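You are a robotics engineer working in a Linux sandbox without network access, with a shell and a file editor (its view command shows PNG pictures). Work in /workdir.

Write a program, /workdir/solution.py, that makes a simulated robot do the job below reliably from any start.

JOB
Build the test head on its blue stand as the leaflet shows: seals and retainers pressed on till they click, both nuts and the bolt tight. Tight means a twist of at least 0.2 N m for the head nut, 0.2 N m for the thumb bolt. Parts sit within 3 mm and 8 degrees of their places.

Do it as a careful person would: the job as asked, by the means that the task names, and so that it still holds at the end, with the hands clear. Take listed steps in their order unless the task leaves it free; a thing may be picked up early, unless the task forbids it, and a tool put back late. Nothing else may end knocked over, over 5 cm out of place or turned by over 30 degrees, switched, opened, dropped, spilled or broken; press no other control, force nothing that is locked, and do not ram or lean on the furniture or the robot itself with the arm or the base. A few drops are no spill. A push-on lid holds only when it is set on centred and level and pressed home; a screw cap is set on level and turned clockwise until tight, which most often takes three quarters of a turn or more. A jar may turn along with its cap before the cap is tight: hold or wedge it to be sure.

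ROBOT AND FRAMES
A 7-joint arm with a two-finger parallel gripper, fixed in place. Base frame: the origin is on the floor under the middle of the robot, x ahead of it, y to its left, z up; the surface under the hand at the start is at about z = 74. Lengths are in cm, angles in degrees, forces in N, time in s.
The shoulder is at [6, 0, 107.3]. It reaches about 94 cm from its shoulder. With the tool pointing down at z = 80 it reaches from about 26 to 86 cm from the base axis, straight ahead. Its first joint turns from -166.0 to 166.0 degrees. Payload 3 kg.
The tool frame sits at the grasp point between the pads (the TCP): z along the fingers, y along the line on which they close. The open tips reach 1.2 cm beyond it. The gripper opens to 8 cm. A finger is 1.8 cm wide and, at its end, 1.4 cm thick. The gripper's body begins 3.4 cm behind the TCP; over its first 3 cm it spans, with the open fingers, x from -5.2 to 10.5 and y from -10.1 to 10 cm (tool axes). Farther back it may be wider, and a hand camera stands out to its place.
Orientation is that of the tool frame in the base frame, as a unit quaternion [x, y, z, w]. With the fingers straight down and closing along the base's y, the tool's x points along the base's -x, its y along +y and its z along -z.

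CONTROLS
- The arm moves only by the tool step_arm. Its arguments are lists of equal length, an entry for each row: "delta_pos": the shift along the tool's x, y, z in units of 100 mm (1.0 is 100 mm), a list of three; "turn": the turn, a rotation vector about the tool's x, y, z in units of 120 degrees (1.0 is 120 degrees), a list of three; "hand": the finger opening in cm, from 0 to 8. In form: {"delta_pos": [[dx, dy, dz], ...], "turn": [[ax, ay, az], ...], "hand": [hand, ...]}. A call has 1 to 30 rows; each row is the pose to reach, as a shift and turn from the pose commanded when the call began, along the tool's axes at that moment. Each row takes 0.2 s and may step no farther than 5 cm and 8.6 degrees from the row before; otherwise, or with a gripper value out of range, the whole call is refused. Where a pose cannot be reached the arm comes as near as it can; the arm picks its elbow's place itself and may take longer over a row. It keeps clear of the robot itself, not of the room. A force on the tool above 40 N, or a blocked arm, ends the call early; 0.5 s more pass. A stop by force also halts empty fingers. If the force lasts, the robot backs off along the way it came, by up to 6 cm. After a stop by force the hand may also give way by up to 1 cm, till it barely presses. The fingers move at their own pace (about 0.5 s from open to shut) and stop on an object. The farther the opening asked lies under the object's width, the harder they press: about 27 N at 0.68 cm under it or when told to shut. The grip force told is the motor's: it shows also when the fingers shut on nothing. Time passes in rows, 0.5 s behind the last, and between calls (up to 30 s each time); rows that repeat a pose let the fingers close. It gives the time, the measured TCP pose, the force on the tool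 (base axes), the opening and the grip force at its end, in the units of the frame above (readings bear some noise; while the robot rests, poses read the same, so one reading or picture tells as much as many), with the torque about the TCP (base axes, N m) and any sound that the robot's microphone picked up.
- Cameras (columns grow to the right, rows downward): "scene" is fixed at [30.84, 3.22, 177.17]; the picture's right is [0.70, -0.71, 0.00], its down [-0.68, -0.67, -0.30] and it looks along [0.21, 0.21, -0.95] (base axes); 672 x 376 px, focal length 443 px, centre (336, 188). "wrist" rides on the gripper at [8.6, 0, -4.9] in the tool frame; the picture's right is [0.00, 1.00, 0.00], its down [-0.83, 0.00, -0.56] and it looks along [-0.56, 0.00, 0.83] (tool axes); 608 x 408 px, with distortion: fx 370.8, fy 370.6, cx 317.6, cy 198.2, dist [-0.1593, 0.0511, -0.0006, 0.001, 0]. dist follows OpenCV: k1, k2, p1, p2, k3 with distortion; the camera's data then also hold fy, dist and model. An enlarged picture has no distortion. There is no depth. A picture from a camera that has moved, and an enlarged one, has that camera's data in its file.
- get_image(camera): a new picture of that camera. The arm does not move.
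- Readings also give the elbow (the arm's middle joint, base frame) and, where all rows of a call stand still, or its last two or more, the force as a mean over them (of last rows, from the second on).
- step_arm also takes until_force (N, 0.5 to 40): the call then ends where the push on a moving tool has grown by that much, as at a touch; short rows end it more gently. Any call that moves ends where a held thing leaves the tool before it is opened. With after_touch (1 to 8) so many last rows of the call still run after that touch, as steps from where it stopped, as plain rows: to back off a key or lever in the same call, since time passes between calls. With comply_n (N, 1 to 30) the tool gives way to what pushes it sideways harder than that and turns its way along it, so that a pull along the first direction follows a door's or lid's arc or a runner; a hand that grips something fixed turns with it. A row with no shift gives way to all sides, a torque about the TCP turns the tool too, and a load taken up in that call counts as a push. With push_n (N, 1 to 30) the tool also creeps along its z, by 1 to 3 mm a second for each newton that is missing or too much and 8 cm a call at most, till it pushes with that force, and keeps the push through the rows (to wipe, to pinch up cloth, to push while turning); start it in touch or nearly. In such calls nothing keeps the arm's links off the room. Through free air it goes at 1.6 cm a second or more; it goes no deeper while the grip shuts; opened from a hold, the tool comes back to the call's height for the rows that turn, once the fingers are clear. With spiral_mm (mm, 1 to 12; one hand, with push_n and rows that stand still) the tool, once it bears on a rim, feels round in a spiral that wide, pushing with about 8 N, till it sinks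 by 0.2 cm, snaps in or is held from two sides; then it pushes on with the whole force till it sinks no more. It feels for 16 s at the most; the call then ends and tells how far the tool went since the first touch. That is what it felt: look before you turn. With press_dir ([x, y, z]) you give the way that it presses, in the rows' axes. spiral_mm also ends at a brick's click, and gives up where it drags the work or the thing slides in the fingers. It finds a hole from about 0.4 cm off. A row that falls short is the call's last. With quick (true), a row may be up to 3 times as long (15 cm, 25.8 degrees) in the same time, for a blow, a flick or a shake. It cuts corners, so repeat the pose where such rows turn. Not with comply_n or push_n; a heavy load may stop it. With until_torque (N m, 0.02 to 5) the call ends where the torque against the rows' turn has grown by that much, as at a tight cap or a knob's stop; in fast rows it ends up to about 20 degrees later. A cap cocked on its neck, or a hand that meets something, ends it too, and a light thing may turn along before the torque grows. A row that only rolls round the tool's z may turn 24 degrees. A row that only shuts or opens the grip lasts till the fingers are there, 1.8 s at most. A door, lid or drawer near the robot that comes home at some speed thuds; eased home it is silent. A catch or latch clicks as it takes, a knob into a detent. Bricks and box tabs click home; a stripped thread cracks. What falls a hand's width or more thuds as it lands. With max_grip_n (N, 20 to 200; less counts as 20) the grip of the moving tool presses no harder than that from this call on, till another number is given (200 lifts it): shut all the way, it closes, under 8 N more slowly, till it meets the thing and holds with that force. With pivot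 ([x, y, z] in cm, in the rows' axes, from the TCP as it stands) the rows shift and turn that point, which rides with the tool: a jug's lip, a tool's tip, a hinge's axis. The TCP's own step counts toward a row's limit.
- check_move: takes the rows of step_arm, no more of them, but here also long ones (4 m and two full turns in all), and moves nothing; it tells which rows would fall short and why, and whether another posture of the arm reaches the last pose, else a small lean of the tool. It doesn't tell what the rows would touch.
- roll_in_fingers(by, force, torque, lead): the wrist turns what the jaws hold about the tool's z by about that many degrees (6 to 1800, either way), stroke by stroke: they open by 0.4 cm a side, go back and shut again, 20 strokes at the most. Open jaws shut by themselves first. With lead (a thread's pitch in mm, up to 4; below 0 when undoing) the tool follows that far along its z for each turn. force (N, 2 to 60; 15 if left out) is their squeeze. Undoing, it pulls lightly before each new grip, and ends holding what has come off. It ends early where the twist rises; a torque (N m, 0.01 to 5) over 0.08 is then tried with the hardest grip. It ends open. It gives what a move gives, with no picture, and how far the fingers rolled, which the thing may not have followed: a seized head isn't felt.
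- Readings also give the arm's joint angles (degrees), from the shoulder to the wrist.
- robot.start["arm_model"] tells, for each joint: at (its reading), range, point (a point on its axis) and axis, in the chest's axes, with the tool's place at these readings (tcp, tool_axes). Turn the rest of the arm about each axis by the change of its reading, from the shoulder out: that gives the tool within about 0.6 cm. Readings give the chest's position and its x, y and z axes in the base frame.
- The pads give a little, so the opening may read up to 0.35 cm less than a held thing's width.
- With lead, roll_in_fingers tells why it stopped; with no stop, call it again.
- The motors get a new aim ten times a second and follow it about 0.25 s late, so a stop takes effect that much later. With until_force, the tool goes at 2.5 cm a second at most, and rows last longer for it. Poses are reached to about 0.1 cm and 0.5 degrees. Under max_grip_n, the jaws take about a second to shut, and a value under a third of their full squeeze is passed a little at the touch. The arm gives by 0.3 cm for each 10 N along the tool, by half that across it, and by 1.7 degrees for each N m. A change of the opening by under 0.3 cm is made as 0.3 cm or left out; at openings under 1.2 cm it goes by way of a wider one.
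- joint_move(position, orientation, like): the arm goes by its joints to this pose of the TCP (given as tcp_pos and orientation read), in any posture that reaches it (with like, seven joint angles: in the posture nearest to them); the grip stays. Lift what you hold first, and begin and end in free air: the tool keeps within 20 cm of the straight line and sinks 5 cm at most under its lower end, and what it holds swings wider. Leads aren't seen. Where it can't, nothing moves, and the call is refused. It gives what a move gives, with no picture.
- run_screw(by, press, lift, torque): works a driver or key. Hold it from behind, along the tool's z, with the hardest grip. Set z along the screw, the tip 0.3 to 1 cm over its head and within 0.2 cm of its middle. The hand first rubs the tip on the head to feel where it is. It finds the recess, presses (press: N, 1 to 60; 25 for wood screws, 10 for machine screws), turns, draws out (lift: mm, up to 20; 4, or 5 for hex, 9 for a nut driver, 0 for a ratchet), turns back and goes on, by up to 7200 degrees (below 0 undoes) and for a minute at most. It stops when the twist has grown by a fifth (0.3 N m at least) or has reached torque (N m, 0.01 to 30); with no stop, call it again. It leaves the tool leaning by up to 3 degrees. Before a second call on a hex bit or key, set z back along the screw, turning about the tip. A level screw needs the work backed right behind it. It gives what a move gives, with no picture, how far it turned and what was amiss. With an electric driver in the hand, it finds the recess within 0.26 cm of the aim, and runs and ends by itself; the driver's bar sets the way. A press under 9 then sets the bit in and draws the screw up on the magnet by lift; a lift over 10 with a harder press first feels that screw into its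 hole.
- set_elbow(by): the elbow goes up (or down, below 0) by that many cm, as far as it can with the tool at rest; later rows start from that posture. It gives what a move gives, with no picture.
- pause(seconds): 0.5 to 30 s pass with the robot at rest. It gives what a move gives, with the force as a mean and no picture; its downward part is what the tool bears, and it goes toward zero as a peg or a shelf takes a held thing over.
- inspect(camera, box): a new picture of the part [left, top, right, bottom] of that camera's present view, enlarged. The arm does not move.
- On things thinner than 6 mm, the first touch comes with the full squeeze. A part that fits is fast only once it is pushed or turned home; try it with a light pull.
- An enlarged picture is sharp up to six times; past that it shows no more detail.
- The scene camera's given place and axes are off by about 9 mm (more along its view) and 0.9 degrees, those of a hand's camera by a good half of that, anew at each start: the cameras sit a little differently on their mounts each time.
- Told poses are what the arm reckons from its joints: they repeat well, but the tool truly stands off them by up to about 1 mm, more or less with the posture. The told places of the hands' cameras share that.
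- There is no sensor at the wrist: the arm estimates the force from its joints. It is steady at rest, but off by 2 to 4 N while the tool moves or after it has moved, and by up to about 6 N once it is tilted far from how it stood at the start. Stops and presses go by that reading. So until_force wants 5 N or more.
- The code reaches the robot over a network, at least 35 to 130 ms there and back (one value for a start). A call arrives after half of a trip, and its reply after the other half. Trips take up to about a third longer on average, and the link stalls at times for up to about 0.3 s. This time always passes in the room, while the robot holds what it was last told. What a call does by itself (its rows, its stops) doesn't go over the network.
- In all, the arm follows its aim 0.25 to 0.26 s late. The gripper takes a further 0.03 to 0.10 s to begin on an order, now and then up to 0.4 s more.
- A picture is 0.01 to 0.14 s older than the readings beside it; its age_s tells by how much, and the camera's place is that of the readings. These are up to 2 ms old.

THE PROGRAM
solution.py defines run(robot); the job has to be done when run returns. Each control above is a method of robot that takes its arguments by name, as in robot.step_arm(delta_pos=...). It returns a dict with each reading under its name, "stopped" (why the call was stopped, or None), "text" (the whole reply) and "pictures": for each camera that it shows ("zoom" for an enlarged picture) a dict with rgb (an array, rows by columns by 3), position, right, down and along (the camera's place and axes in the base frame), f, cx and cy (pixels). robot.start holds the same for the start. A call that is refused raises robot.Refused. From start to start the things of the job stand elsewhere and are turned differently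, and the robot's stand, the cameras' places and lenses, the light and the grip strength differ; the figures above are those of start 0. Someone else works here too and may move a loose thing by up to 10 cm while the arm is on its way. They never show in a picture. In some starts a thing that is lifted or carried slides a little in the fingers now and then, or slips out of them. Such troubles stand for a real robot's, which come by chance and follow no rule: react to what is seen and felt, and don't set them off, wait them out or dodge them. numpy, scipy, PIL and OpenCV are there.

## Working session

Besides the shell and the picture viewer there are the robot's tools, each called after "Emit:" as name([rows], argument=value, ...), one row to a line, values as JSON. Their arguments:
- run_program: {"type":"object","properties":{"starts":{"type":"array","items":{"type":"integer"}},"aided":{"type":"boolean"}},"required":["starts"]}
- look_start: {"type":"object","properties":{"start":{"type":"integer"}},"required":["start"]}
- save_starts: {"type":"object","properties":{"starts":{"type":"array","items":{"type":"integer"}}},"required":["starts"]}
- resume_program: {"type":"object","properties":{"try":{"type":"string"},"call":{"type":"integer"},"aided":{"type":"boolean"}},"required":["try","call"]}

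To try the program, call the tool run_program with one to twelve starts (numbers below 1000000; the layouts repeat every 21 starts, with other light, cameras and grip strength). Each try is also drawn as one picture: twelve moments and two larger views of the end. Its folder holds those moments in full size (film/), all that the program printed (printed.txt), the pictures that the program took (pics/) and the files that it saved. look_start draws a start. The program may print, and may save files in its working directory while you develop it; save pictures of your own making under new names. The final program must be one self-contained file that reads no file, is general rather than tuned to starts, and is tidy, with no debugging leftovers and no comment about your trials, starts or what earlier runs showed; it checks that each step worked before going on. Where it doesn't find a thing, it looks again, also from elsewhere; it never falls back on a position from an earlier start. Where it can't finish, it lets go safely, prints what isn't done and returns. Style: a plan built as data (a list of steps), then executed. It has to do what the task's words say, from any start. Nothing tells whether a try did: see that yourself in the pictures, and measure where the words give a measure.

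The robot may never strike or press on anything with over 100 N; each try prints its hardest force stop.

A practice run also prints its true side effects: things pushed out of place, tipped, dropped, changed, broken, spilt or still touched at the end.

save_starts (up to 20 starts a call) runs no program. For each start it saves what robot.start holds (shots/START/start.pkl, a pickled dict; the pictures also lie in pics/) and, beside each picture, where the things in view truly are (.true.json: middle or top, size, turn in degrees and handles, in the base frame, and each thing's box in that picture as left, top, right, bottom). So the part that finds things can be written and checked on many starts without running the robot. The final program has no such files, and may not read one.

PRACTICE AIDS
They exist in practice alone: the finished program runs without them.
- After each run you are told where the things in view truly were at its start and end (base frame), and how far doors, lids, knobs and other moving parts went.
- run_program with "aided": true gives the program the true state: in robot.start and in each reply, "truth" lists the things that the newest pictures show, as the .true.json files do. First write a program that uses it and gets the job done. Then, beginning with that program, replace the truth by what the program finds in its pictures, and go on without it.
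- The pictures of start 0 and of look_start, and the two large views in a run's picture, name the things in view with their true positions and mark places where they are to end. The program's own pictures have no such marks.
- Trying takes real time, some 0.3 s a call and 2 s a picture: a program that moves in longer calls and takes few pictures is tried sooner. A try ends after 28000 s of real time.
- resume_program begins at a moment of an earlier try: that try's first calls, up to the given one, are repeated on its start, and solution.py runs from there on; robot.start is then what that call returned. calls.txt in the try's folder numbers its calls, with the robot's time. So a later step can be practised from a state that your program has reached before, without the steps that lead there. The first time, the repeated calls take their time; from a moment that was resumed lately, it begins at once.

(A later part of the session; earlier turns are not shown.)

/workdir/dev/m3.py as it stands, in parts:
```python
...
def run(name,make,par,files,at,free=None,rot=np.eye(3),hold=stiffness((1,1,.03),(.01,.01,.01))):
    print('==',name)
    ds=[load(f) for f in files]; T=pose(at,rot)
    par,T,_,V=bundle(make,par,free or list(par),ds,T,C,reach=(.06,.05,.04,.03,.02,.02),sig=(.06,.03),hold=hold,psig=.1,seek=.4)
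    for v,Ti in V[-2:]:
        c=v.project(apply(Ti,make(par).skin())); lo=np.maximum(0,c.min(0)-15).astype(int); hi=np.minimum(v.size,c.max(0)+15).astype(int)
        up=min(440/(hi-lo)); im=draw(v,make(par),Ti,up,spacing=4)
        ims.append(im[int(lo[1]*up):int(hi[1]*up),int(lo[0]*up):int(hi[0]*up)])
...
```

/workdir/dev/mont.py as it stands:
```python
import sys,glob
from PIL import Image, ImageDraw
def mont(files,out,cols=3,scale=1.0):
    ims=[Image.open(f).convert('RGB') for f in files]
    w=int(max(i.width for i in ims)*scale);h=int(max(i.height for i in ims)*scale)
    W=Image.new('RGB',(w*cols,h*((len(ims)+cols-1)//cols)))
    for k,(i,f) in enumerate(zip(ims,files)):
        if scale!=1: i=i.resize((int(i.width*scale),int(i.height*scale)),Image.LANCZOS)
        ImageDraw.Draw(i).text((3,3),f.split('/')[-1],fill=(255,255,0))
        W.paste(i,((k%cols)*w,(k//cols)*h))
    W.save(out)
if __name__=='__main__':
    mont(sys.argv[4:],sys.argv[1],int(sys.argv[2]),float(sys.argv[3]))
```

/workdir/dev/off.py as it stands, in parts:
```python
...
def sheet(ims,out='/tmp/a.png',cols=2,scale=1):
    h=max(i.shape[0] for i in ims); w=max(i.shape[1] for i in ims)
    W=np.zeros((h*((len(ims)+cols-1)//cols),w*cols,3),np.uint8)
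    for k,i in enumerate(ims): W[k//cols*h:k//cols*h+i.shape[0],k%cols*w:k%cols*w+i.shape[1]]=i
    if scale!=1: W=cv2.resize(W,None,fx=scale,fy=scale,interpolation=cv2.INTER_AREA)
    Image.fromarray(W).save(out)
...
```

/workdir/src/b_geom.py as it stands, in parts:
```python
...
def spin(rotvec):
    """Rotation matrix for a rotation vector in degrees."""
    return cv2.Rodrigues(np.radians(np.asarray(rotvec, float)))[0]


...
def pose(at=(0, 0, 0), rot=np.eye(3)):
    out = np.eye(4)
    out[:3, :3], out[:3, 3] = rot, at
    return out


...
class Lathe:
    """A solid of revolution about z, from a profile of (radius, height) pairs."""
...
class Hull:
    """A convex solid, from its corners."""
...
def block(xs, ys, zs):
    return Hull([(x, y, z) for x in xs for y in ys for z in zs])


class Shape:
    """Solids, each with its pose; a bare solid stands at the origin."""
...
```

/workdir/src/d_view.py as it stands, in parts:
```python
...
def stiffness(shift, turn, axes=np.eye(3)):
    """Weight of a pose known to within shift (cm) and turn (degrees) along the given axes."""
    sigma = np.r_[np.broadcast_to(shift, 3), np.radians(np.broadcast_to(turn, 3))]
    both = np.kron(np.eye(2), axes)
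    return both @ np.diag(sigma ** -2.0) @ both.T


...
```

View /workdir/start0/pics/000_scene.png

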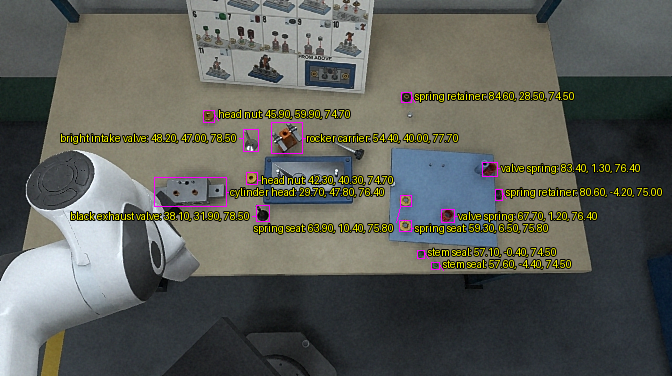

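View /workdir/start0/pics/000_wrist.png

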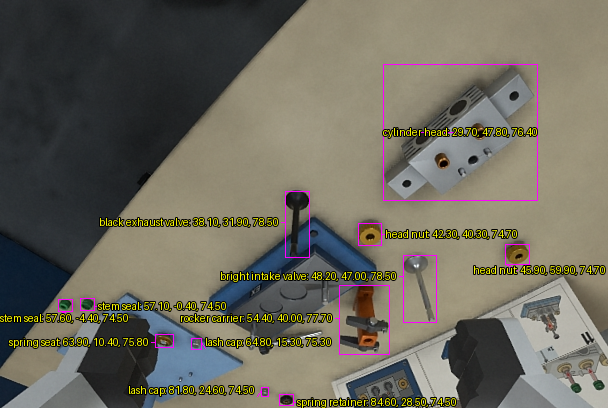

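```bash
cd /workdir; cat dev/m1.py dev/m2.py dev/m3.py dev/m4.py | head -250; ls shots/2 shots/2/pics runs/006_start2; cat shots/2/pics/000_scene.true.json | head -50
```

```text
exec(open('/workdir/dev/off.py').read())
ds=[load(f) for f in sorted(glob.glob('/workdir/runs/008_start2/st??.pkl'))]
def make(p):
    c=p['c']; bx,by,bz=p['bx'],p['by'],p['bz']
    base=Hull([(sx*x,sy*y,z) for sx in(-1,1) for sy in (-1,1) for x,y,z in [(bx,by-c,0),(bx-c,by,0),(bx,by-c,bz-c),(bx-c,by,bz-c),(bx-c,by-c,bz)]])
    S=[base, block((-p['px'],p['px']),(-p['py'],p['py']),(p['bz'],p['pz']))]
    for sx in (-1,1):
        S.append((Lathe((p['sr'],p['pz']),(p['sr'],p['sz']-.1),(p['st'],p['sz']),(0,p['sz'])),pose((sx*p['sx'],0,0))))
        r=p['r1'] if sx<0 else p['r2']
        S.append((Lathe((r,p['pz']),(r-.01,p['pz'])),pose((sx*p['vx'],p['vy'],0))))
        for sy in (-1,1): S.append((hexa(p['hr'],p['bz'],p['hz']),pose((sx*p['hx'],sy*p['hy'],0))))
    return Shape(*S)
par=dict(c=.2,bx=10.7,by=5.9,bz=1.3,px=8.6,py=3.6,pz=3.5,sr=.4,sz=7.4,st=.3,sx=6.6,r1=1.75,r2=1.5,vx=2.2,vy=-.9,hr=.5,hz=1.7,hx=9.6,hy=4.8)
T=pose((55.1,27.05,74),spin(Z*-45))
t=time.time()
par,T,C,V=bundle(make,par,[],ds,T,np.eye(4),True,reach=(1,.6,.4),hold=stiffness((1,1,.01),(.01,.01,5)))
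par,T,C,V=bundle(make,par,list(par),ds,T,C,True,reach=(.4,.3,.2,.15,.1,.1),hold=stiffness((1,1,.01),(.01,.01,5)))
print(time.time()-t)
pickle.dump((par,T,C),open('/workdir/dev/cal2.pkl','wb'))
sheet([draw(V[i][0],make(par),V[i][1],1.5) for i in (0,1,2,4)],cols=2)
exec(open('/workdir/dev/off.py').read())
_,_,C=pickle.load(open('/workdir/dev/cal2.pkl','rb'))
MOUNT = pose((8.6, 0, -4.9), spin(Y * -34.25) @ spin(Z * 90))
ims=[]
for n,y in [('fing8_-1',-4),('fing8_1',4),('fing5_-1',-2.5),('fing5_1',2.5),('fing2.4_0',-1.2),('fing2.4_0',1.2)]:
    d=load('/workdir/runs/008_start2/'+n); v=View(d,MOUNT@C)
    ims.append(rect(v,pose((.88,y,0)),Y*np.sign(y),Z,(-1,2.4),(-1.4,1.6),170,.5))
sheet(ims,cols=3)
exec(open('/workdir/dev/off.py').read())
_,_,C=pickle.load(open('/workdir/dev/cal2.pkl','rb'))
R5='/workdir/runs/005_start2/';R6='/workdir/runs/006_start2/'
ims=[]
def run(name,make,par,files,at,free=None,rot=np.eye(3),hold=stiffness((1,1,.03),(.01,.01,.01))):
    print('==',name)
    ds=[load(f) for f in files]; T=pose(at,rot)
    par,T,_,V=bundle(make,par,free or list(par),ds,T,C,reach=(.06,.05,.04,.03,.02,.02),sig=(.06,.03),hold=hold,psig=.1,seek=.4)
    for v,Ti in V[-2:]:
        c=v.project(apply(Ti,make(par).skin())); lo=np.maximum(0,c.min(0)-15).astype(int); hi=np.minimum(v.size,c.max(0)+15).astype(int)
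        up=min(440/(hi-lo)); im=draw(v,make(par),Ti,up,spacing=4)
        ims.append(im[int(lo[1]*up):int(hi[1]*up),int(lo[0]*up):int(hi[0]*up)])
def valve(p): return Shape(Lathe((p['R'],0),(p['R'],p['e']),(.8,.6),(.5,1.05),(p['r'],1.7),(p['r'],p['g0']),(p['r']-.07,p['g0']+.06),(p['r']-.07,p['g1']-.06),(p['r'],p['g1']),(p['r'],p['h']-p['c']),(p['t'],p['h']),(0,p['h'])))
run('valve in',valve,dict(R=1.6,e=.15,r=.35,g0=7.45,g1=7.75,h=9,c=.12,t=.25),[R5+f'bright_intake_valve_{k}' for k in range(3)],(30.9,31.6,74))
run('valve ex',valve,dict(R=1.35,e=.15,r=.35,g0=7.45,g1=7.75,h=9,c=.12,t=.25),[R5+f'black_exhaust_valve_{k}' for k in range(3)],(46.5,61.1,74))
run('seat',lambda p:Shape(Lathe((p['b'],0),(p['R'],0),(p['R'],p['f']-p['c']),(p['R']-p['c'],p['f']),(p['r'],p['f']),(p['r'],p['h']-p['c2']),(p['r']-p['c2'],p['h']),(p['b2'],p['h']),(p['b'],p['h']-.05),(p['b'],0))),dict(R=1.32,f=.4,c=.05,r=.82,h=.7,c2=.06,b=.6,b2=.66),[R5+f'spring_seat_{k}' for k in range(3)],(62.9,4.9,75.5))
run('seal',lambda p:Shape(Lathe((p['b'],0),(p['R'],0),(p['R'],p['g0']),(p['R']-.05,(p['g0']+p['g1'])/2),(p['R'],p['g1']),(p['R'],p['h']-p['c']),(p['t'],p['h']),(p['b2'],p['h']),(p['b'],p['h']-p['c2']),(p['b'],0))),dict(R=.78,g0=.42,g1=.58,h=1,c=.1,t=.68,b=.39,b2=.49,c2=.15),[R6+f'seal_{k}' for k in range(3)],(74.2,7.4,74.8))
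run('ret',lambda p:Shape(Lathe((p['b'],0),(.8,0),(.8,p['f']),(p['R'],p['f']),(p['R'],p['h']-p['c']),(p['R']-p['c'],p['h']),(p['i'],p['h']),(p['i'],p['h']+.005),(p['b'],p['h']+.005),(p['b'],0))),dict(R=1.235,f=.4,h=1,c=.06,i=.575,b=.39),[R6+f'ret_{k}' for k in range(2)],(67.9,22.5,74))
run('nut',lambda p:Shape(Lathe((p['b'],0),(p['r'],0),(p['r'],p['f']),(p['R'],p['f']),(p['R'],p['h']-p['c']),(p['R']-p['c'],p['h']),(p['b2'],p['h']),(p['b'],p['h']-p['c2']),(p['b'],0))),dict(R=1.28,r=.85,f=.5,h=1.45,c=.06,b=.43,b2=.53,c2=.1),[R6+f'nut_{k}' for k in range(3)],(56.7,48.2,74))
run('cap',lambda p:Shape(Lathe((p['R'],0),(p['R'],p['g0']),(p['R']-.05,(p['g0']+p['g1'])/2),(p['R'],p['g1']),(p['R'],p['h']-p['c']),(p['t'],p['h']),(0,p['h']))),dict(R=.65,g0=.55,g1=.68,h=1,c=.1,t=.55),[R5+'lash_cap_2'],(80.5,-19.1,74))
rot=spin(Z*89)@spin(Y*96)
run('bolt',lambda p:Shape(Lathe((0,0),(p['R']-.08,0),(p['R'],.08),(p['R'],p['k']-.08),(p['R']-.08,p['k']),(p['r'],p['k']),(p['r'],p['m']-.08),(p['r']-.08,p['m']),(p['s'],p['m']),(p['s'],p['h']-.15),(p['s']-.12,p['h']),(0,p['h']))),dict(R=1.27,k=1.1,r=.75,m=1.75,s=.35,h=9.9),[R6+f'bolt_{k}' for k in range(3)],np.array([67.3,31.4,74.9])-rot@Z*4.95,rot=rot,hold=stiffness(.3,(.01,2,3)))
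sheet(ims,cols=4)
src=open('/workdir/dev/m3.py').read(); exec(src[:src.index('def valve')].replace('440/','880/').replace('V[-2:]','V[-nshow:]').replace('.06,.05,.04,.03,.02,.02','.15,.1,.08,.05,.04,.04'))
R8='/workdir/runs/008_start2/'
nshow=2
def head(p):
    S=[block((-p['bx'],p['bx']),(-p['by'],p['by']),(0,p['bz'])),(Lathe((p['hr'],p['bz']),(p['hr']-.01,p['bz'])),pose((0,p['dy'],0)))]
    for s in (-1,1):
        S+=[block((s*p['bx'],s*p['ex']),(-p['ey'],p['ey']),(0,p['ez'])),(Lathe((p['er'],p['ez']),(p['er']-.01,p['ez'])),pose((s*p['sx'],0,0))),
            (Lathe((p['gr'],p['bz']),(p['gr'],p['gz']-.06),(p['gr']-.06,p['gz']),(p['gi'],p['gz']),(p['gi'],p['gz']-1)),pose((s*p['vx'],p['vy'],0))),
            (Lathe((p['dr'],p['bz']),(p['dr'],p['dz']-.2),(p['dt'],p['dz']),(0,p['dz'])),pose((s*p['dx'],p['dy'],0)))]
    return Shape(*S)
run('head',head,dict(bx=4.7,by=2.8,bz=3.5,hr=.55,dy=1.8,ex=8.1,ey=1.5,ez=2.2,er=.46,sx=6.6,gr=.6,gz=4.75,gi=.41,vx=2.1,vy=-.9,dr=.3,dz=4.3,dt=.18,dx=1.55),[R5+f'cylinder_head_{k}' for k in range(3)]+[R8+f'hd0{k}' for k in (1,0,3)],(33.3,45.2,74),rot=spin(Z*-17),hold=stiffness((1,1,.03),(.01,.01,2)))
nshow=1
rot=spin(Z*68)@spin(Y*96)
ds=[load(R6+f'bolt_{k}') for k in range(3)]
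bolt=lambda p:Shape(Lathe((0,0),(p['R']-.08,0),(p['R'],.08),(p['R'],p['k']-.08),(p['R']-.08,p['k']),(p['r'],p['k']),(p['r'],p['m']-.08),(p['r']-.08,p['m']),(p['s'],p['m']),(p['s'],p['h']-.15),(p['s']-.12,p['h']),(0,p['h'])))
bp=dict(R=1.27,k=1.1,r=.75,m=1.75,s=.35,h=9.9)
v=View(ds[1],ds[1]['told']@C); G=[pose((67.3,31.4,74.9),spin(Z*a)@spin(Y*96))@pose(-Z*4.95) for a in range(40,110)]
f=v.seek(bolt(bp),G,.5,.04)[0]; print(f.score,f.pose[:3,2])
run('bolt',bolt,bp,[R6+f'bolt_{k}' for k in (0,2,1)],f.pose[:3,3],rot=f.pose[:3,:3],hold=stiffness(.3,(1,1,3)))
sheet(ims,cols=2)
ims=[]
for k,(ex,ey,o) in zip((1,5,4,0),[(Y,Z,(-3.1,0,0)),(X,Y,(0,0,7.4)),(X,Z,(0,-.95,0)),(X,Y,(0,0,7.4))]):
    d=load(R6+f'carrier_{k}'); v=View(d,d['told']@C)
    T=pose((81,-3.8,74.8),spin(Z*8))
    ims.append(rect(v,T@pose(o),ex,ey,(-4,4),(-4,4) if ey is Y else (-.3,7.7),80,1))
sheet(ims,'/tmp/b.png',cols=2)
runs/006_start2:
bolt_0.pkl
bolt_0.png
bolt_1.pkl
bolt_1.png
bolt_2.pkl
bolt_2.png
calls.txt
carrier_0.pkl
carrier_0.png
carrier_1.pkl
carrier_1.png
carrier_2.pkl
carrier_2.png
carrier_3.pkl
carrier_3.png
carrier_4.pkl
carrier_4.png
carrier_5.pkl
carrier_5.png
film
film.png
nut_0.pkl
nut_0.png
nut_1.pkl
nut_1.png
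nut_2.pkl
nut_2.png
pics
pins_0.pkl
pins_0.png
printed.txt
ret_0.pkl
ret_0.png
ret_1.pkl
ret_1.png
ret_2.pkl
ret_2.png
seal_0.pkl
seal_0.png
seal_1.pkl
seal_1.png
seal_2.pkl
seal_2.png
solution.py
stand_0.pkl
stand_0.png
stand_1.pkl
stand_1.png
stand_2.pkl
stand_2.png
tube_0.pkl
tube_0.png
tube_1.pkl
tube_1.png

shots/2:
pics
start.pkl

shots/2/pics:
000_scene.json
000_scene.png
000_scene.true.json
000_wrist.json
000_wrist.png
000_wrist.true.json
{"time_s": 0.0, "things": [{"name": "bright intake valve", "centre": [30.9, 31.6, 78.5], "size": [3.2, 3.2, 9.0], "yaw": -138.0, "tilt": 0, "foot_top_z": [74.0, 83.0], "box": [230, 218, 243, 230]}, {"name": "black exhaust valve", "centre": [46.5, 61.1, 78.5], "size": [2.7, 2.7, 9.0], "yaw": 112.0, "tilt": 0, "foot_top_z": [74.0, 83.0], "box": [199, 108, 212, 125]}, {"name": "cylinder head", "centre": [33.3, 45.2, 76.4], "size": [16.2, 5.6, 4.8], "yaw": -17.0, "tilt": 0, "foot_top_z": [74.0, 78.7], "box": [182, 168, 238, 204]}, {"name": "spring seat", "centre": [62.9, 4.9, 75.8], "size": [2.7, 2.6, 0.7], "yaw": -45.0, "tilt": 0, "foot_top_z": [75.5, 76.2], "box": [376, 204, 386, 213]}, {"name": "valve spring", "centre": [55.0, 7.1, 75.2], "size": [2.4, 2.3, 3.2], "yaw": 51.0, "tilt": 90, "foot_top_z": [73.5, 76.8], "box": [351, 219, 362, 228]}, {"name": "lash cap", "centre": [80.5, -19.1, 74.5], "size": [1.3, 1.3, 1.0], "yaw": -86.0, "tilt": 0, "foot_top_z": [74.0, 75.0]}, {"name": "spring seat", "centre": [67.2, 9.2, 75.8], "size": [2.7, 2.6, 0.7], "yaw": -45.0, "tilt": 0, "foot_top_z": [75.5, 76.2], "box": [376, 184, 385, 193]}, {"name": "valve spring", "centre": [50.4, 15.9, 75.6], "size": [2.4, 2.3, 3.2], "yaw": 33.0, "tilt": 0, "foot_top_z": [74.0, 77.2], "box": [319, 208, 328, 218]}, {"name": "lash cap", "centre": [69.9, -11.9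, 74.5], "size": [1.3, 1.3, 1.0], "yaw": -81.0, "tilt": 0, "foot_top_z": [74.0, 75.0]}, {"name": "rocker carrier", "centre": [81.0, -3.8, 78.5], "size": [6.2, 5.1, 7.4], "yaw": 8.0, "tilt": 0, "foot_top_z": [74.8, 82.2], "box": [437, 168, 462, 194]}, {"name": "spring retainer", "centre": [85.7, -15.5, 74.5], "size": [2.5, 2.4, 1.0], "yaw": 73.0, "tilt": 0, "foot_top_z": [74.0, 75.0], "box": [481, 198, 491, 207]}, {"name": "head nut", "centre": [22.8, 34.5, 74.7], "size": [2.6, 2.5, 1.5], "yaw": -49.0, "tilt": 0, "foot_top_z": [74.0, 75.5], "box": [204, 233, 214, 242]}, {"name": "stem seal", "centre": [74.2, 7.4, 75.3], "size": [1.6, 1.5, 1.0], "yaw": 136.0, "tilt": 0, "foot_top_z": [74.8, 75.8]}, {"name": "spring retainer", "centre": [67.9, 22.5, 74.5], "size": [2.5, 2.4, 1.0], "yaw": -29.0, "tilt": 0, "foot_top_z": [74.0, 75.0], "box": [345, 152, 353, 161]}, {"name": "head nut", "centre": [56.7, 48.2, 74.7], "size": [2.6, 2.5, 1.5], "yaw": 53.0, "tilt": 0, "foot_top_z": [74.0, 75.5], "box": [257, 120, 266, 129]}, {"name": "thumb bolt", "centre": [67.3, 31.4, 74.9], "size": [2.6, 2.6, 9.9], "yaw": -1.0, "tilt": 84, "foot_top_z": [72.8, 76.9], "box": [319, 124, 337, 154]}]}
```

```bash
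cd /workdir; python3 dev/mont.py /tmp/a.png 3 0.85 runs/006_start2/carrier_{0,1,2,3,4,5}.png runs/006_start2/tube_0.png runs/006_start2/pins_0.png runs/005_start2/valve_spring_1.png; ls runs/005_start2 | grep png | tr '\n' ' '
```

```text
black_exhaust_valve_0.png black_exhaust_valve_1.png black_exhaust_valve_2.png bright_intake_valve_0.png bright_intake_valve_1.png bright_intake_valve_2.png cylinder_head_0.png cylinder_head_1.png cylinder_head_2.png film.png lash_cap_0.png lash_cap_1.png lash_cap_2.png spring_seat_0.png spring_seat_1.png spring_seat_2.png valve_spring_0.png valve_spring_1.png valve_spring_2.png 
```

View /tmp/a.png

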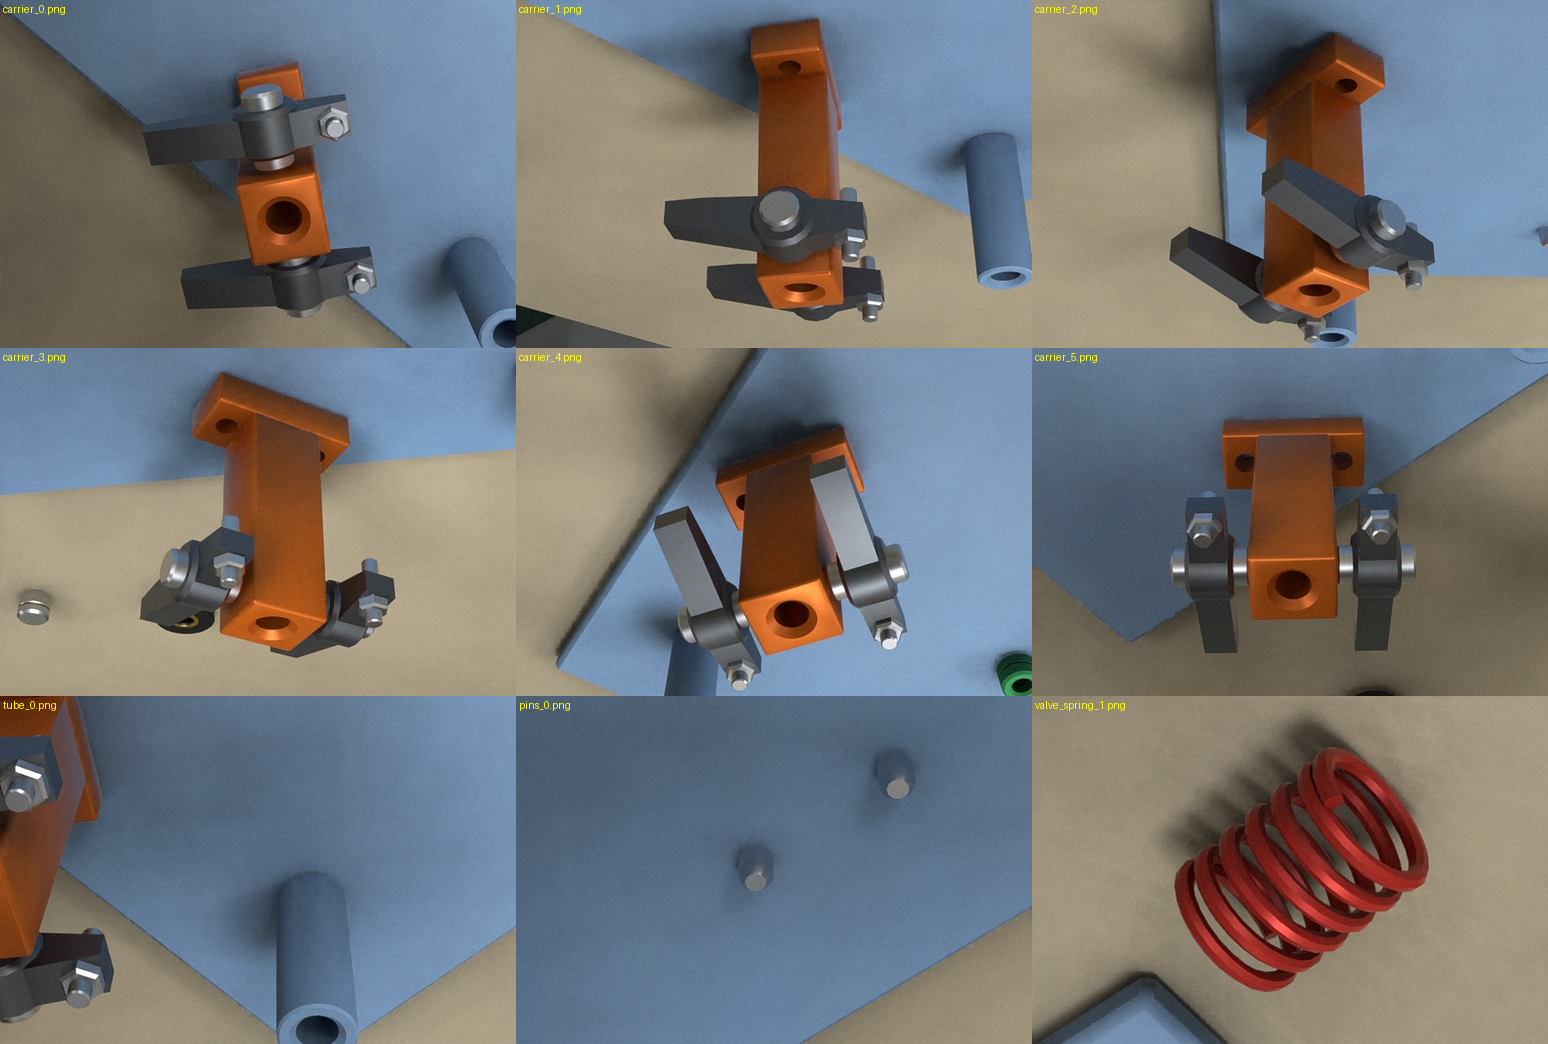

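```bash
cd /workdir; cat > dev/m5.py <<'EOF'
src=open('/workdir/dev/m3.py').read(); exec(src[:src.index('def valve')].replace('440/','560/').replace('V[-2:]','V[-nshow:]').replace('.06,.05,.04,.03,.02,.02','.25,.2,.15,.1,.1,.08,.05,.04,.04'))
nshow=6
def carrier(p):
    S=[block((-p['bx'],p['bx']),(-p['by'],p['by']),(0,p['bz'])),block((-p['cx'],p['cx']),(-p['cy'],p['cy']),(p['bz'],p['h'])),
       Lathe((p['r1'],p['h']+.003),(p['r1']-.005,p['h']+.003))]
    for s in (-1,1):
        side=pose((0,0,p['sz']),spin(Y*90*s))
        S+=[(Lathe((p['dr'],p['bz']),(p['dr']-.01,p['bz'])),pose((s*p['dx'],0,0))),
            (Lathe((p['sr'],p['cx']),(p['sr'],p['a0']),(p['hr'],p['a0']),(p['hr'],p['a1']),(p['sr'],p['a1']),(p['sr'],p['sx']-.08),(p['sr']-.08,p['sx']),(0,p['sx'])),side),
            Hull([(s*x,y,z) for x in (p['l0'],p['l1']) for y,z in [(-p['ly'],p['lz0']),(-p['ly'],p['lz1']),(-.6,p['lz2']),(-.6,p['lz3'])]]),
            Hull([(s*x,y,z) for x in (p['l0'],p['l1']) for y,z in [(p['ky'],p['kz0']),(p['ky'],p['kz1']),(.6,p['lz2']),(.6,p['lz3'])]]),
            (Lathe((0,p['n0']),(p['nr'],p['n0']),(p['nr'],p['n1']-.05),(p['nr']-.05,p['n1']),(0,p['n1'])),pose((s*2.1,p['ny'],0)))]
    return Shape(*S)
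cp=dict(bx=2.1,by=.95,bz=1.05,cx=1.0,cy=.95,h=7.4,r1=.63,dr=.35,dx=1.5,sz=6.25,sr=.48,a0=1.6,a1=2.6,hr=.75,sx=3.1,l0=1.68,l1=2.52,ly=3.05,lz0=5.8,lz1=6.4,lz2=5.8,lz3=6.7,ky=2.0,kz0=5.9,kz1=6.5,n0=5.3,n1=7.3,nr=.22,ny=1.65)
R=spin(Z*8)
run('carrier',carrier,cp,[R6+f'carrier_{k}' for k in range(6)],np.array([81,-3.8,74.8])+R@Y*.55,rot=R,hold=stiffness((1,1,.03),(.01,.01,2)))
sheet(ims,cols=3)
EOF
python3 dev/m5.py
```

```text
== carrier
{'bx': '2.159~0.004', 'by': '0.964~0.003', 'bz': '1.056~0.007', 'cx': '1.076~0.002', 'cy': '0.971~0.002', 'h': '7.348~0.010', 'r1': '0.652~0.003', 'dr': '0.326~0.004', 'dx': '1.500~0.006', 'sz': '6.358~0.009', 'sr': '0.496~0.003', 'a0': '1.616~0.004', 'a1': '2.581~0.004', 'hr': '0.841~0.003', 'sx': '3.098~0.004', 'l0': '1.644~0.003', 'l1': '2.545~0.003', 'ly': '3.092~0.005', 'lz0': '5.591~0.012', 'lz1': '6.251~0.010', 'lz2': '5.699~0.013', 'lz3': '6.934~0.010', 'ky': '1.998~0.005', 'kz0': '6.169~0.012', 'kz1': '6.757~0.011', 'n0': '5.284~0.019', 'n1': '7.460~0.011', 'nr': '0.216~0.002', 'ny': '1.597~0.004'}
T [80.82  -3.296 74.753] [-0.004 -0.001  8.056] C [ 0.088 -0.324  0.659] [-0.254 -0.662  0.221] [0.027 0.025 0.023 0.    0.    0.001 0.    0.    0.    0.    0.    0.   ]
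score [0.689 0.661 0.704 0.653 0.691 0.692]
E [[-0.067  0.018  0.011  0.031 -0.006  0.012]
 [-0.025  0.005  0.001  0.037 -0.095  0.076]
 [-0.    -0.056 -0.086 -0.016 -0.04   0.011]]
```

View /tmp/a.png

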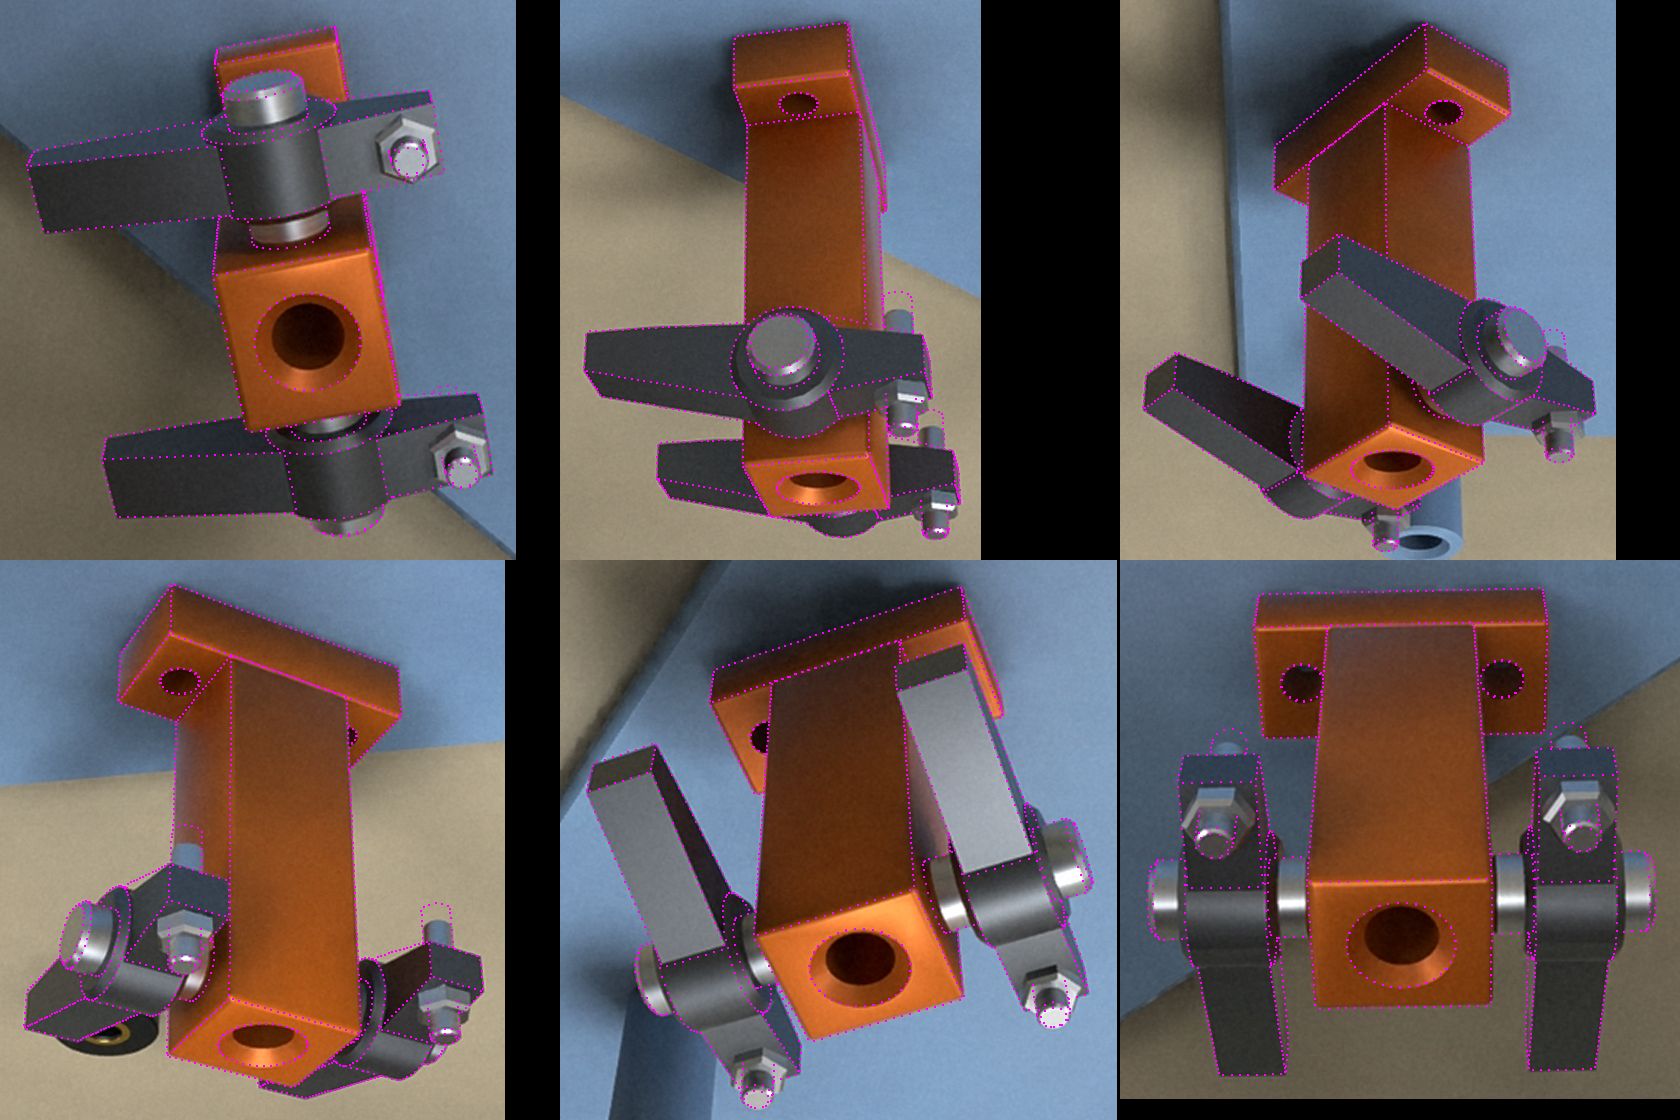

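```bash
cd /workdir; python3 dev/mont.py /tmp/a.png 4 0.68 $(for i in 0 1 2 3 4 5 6 7 8 9 10 11 12 13 14 15 16 17 18 19; do echo shots/$i/pics/000_scene.png; done); python3 dev/mont.py /tmp/b.png 5 0.6 $(for i in 0 1 2 3 4 5 6 7 8 9 10 11 12 13 14 15 16 17 18 19; do echo shots/$i/pics/000_wrist.png; done)
```

```text
(no output)
```

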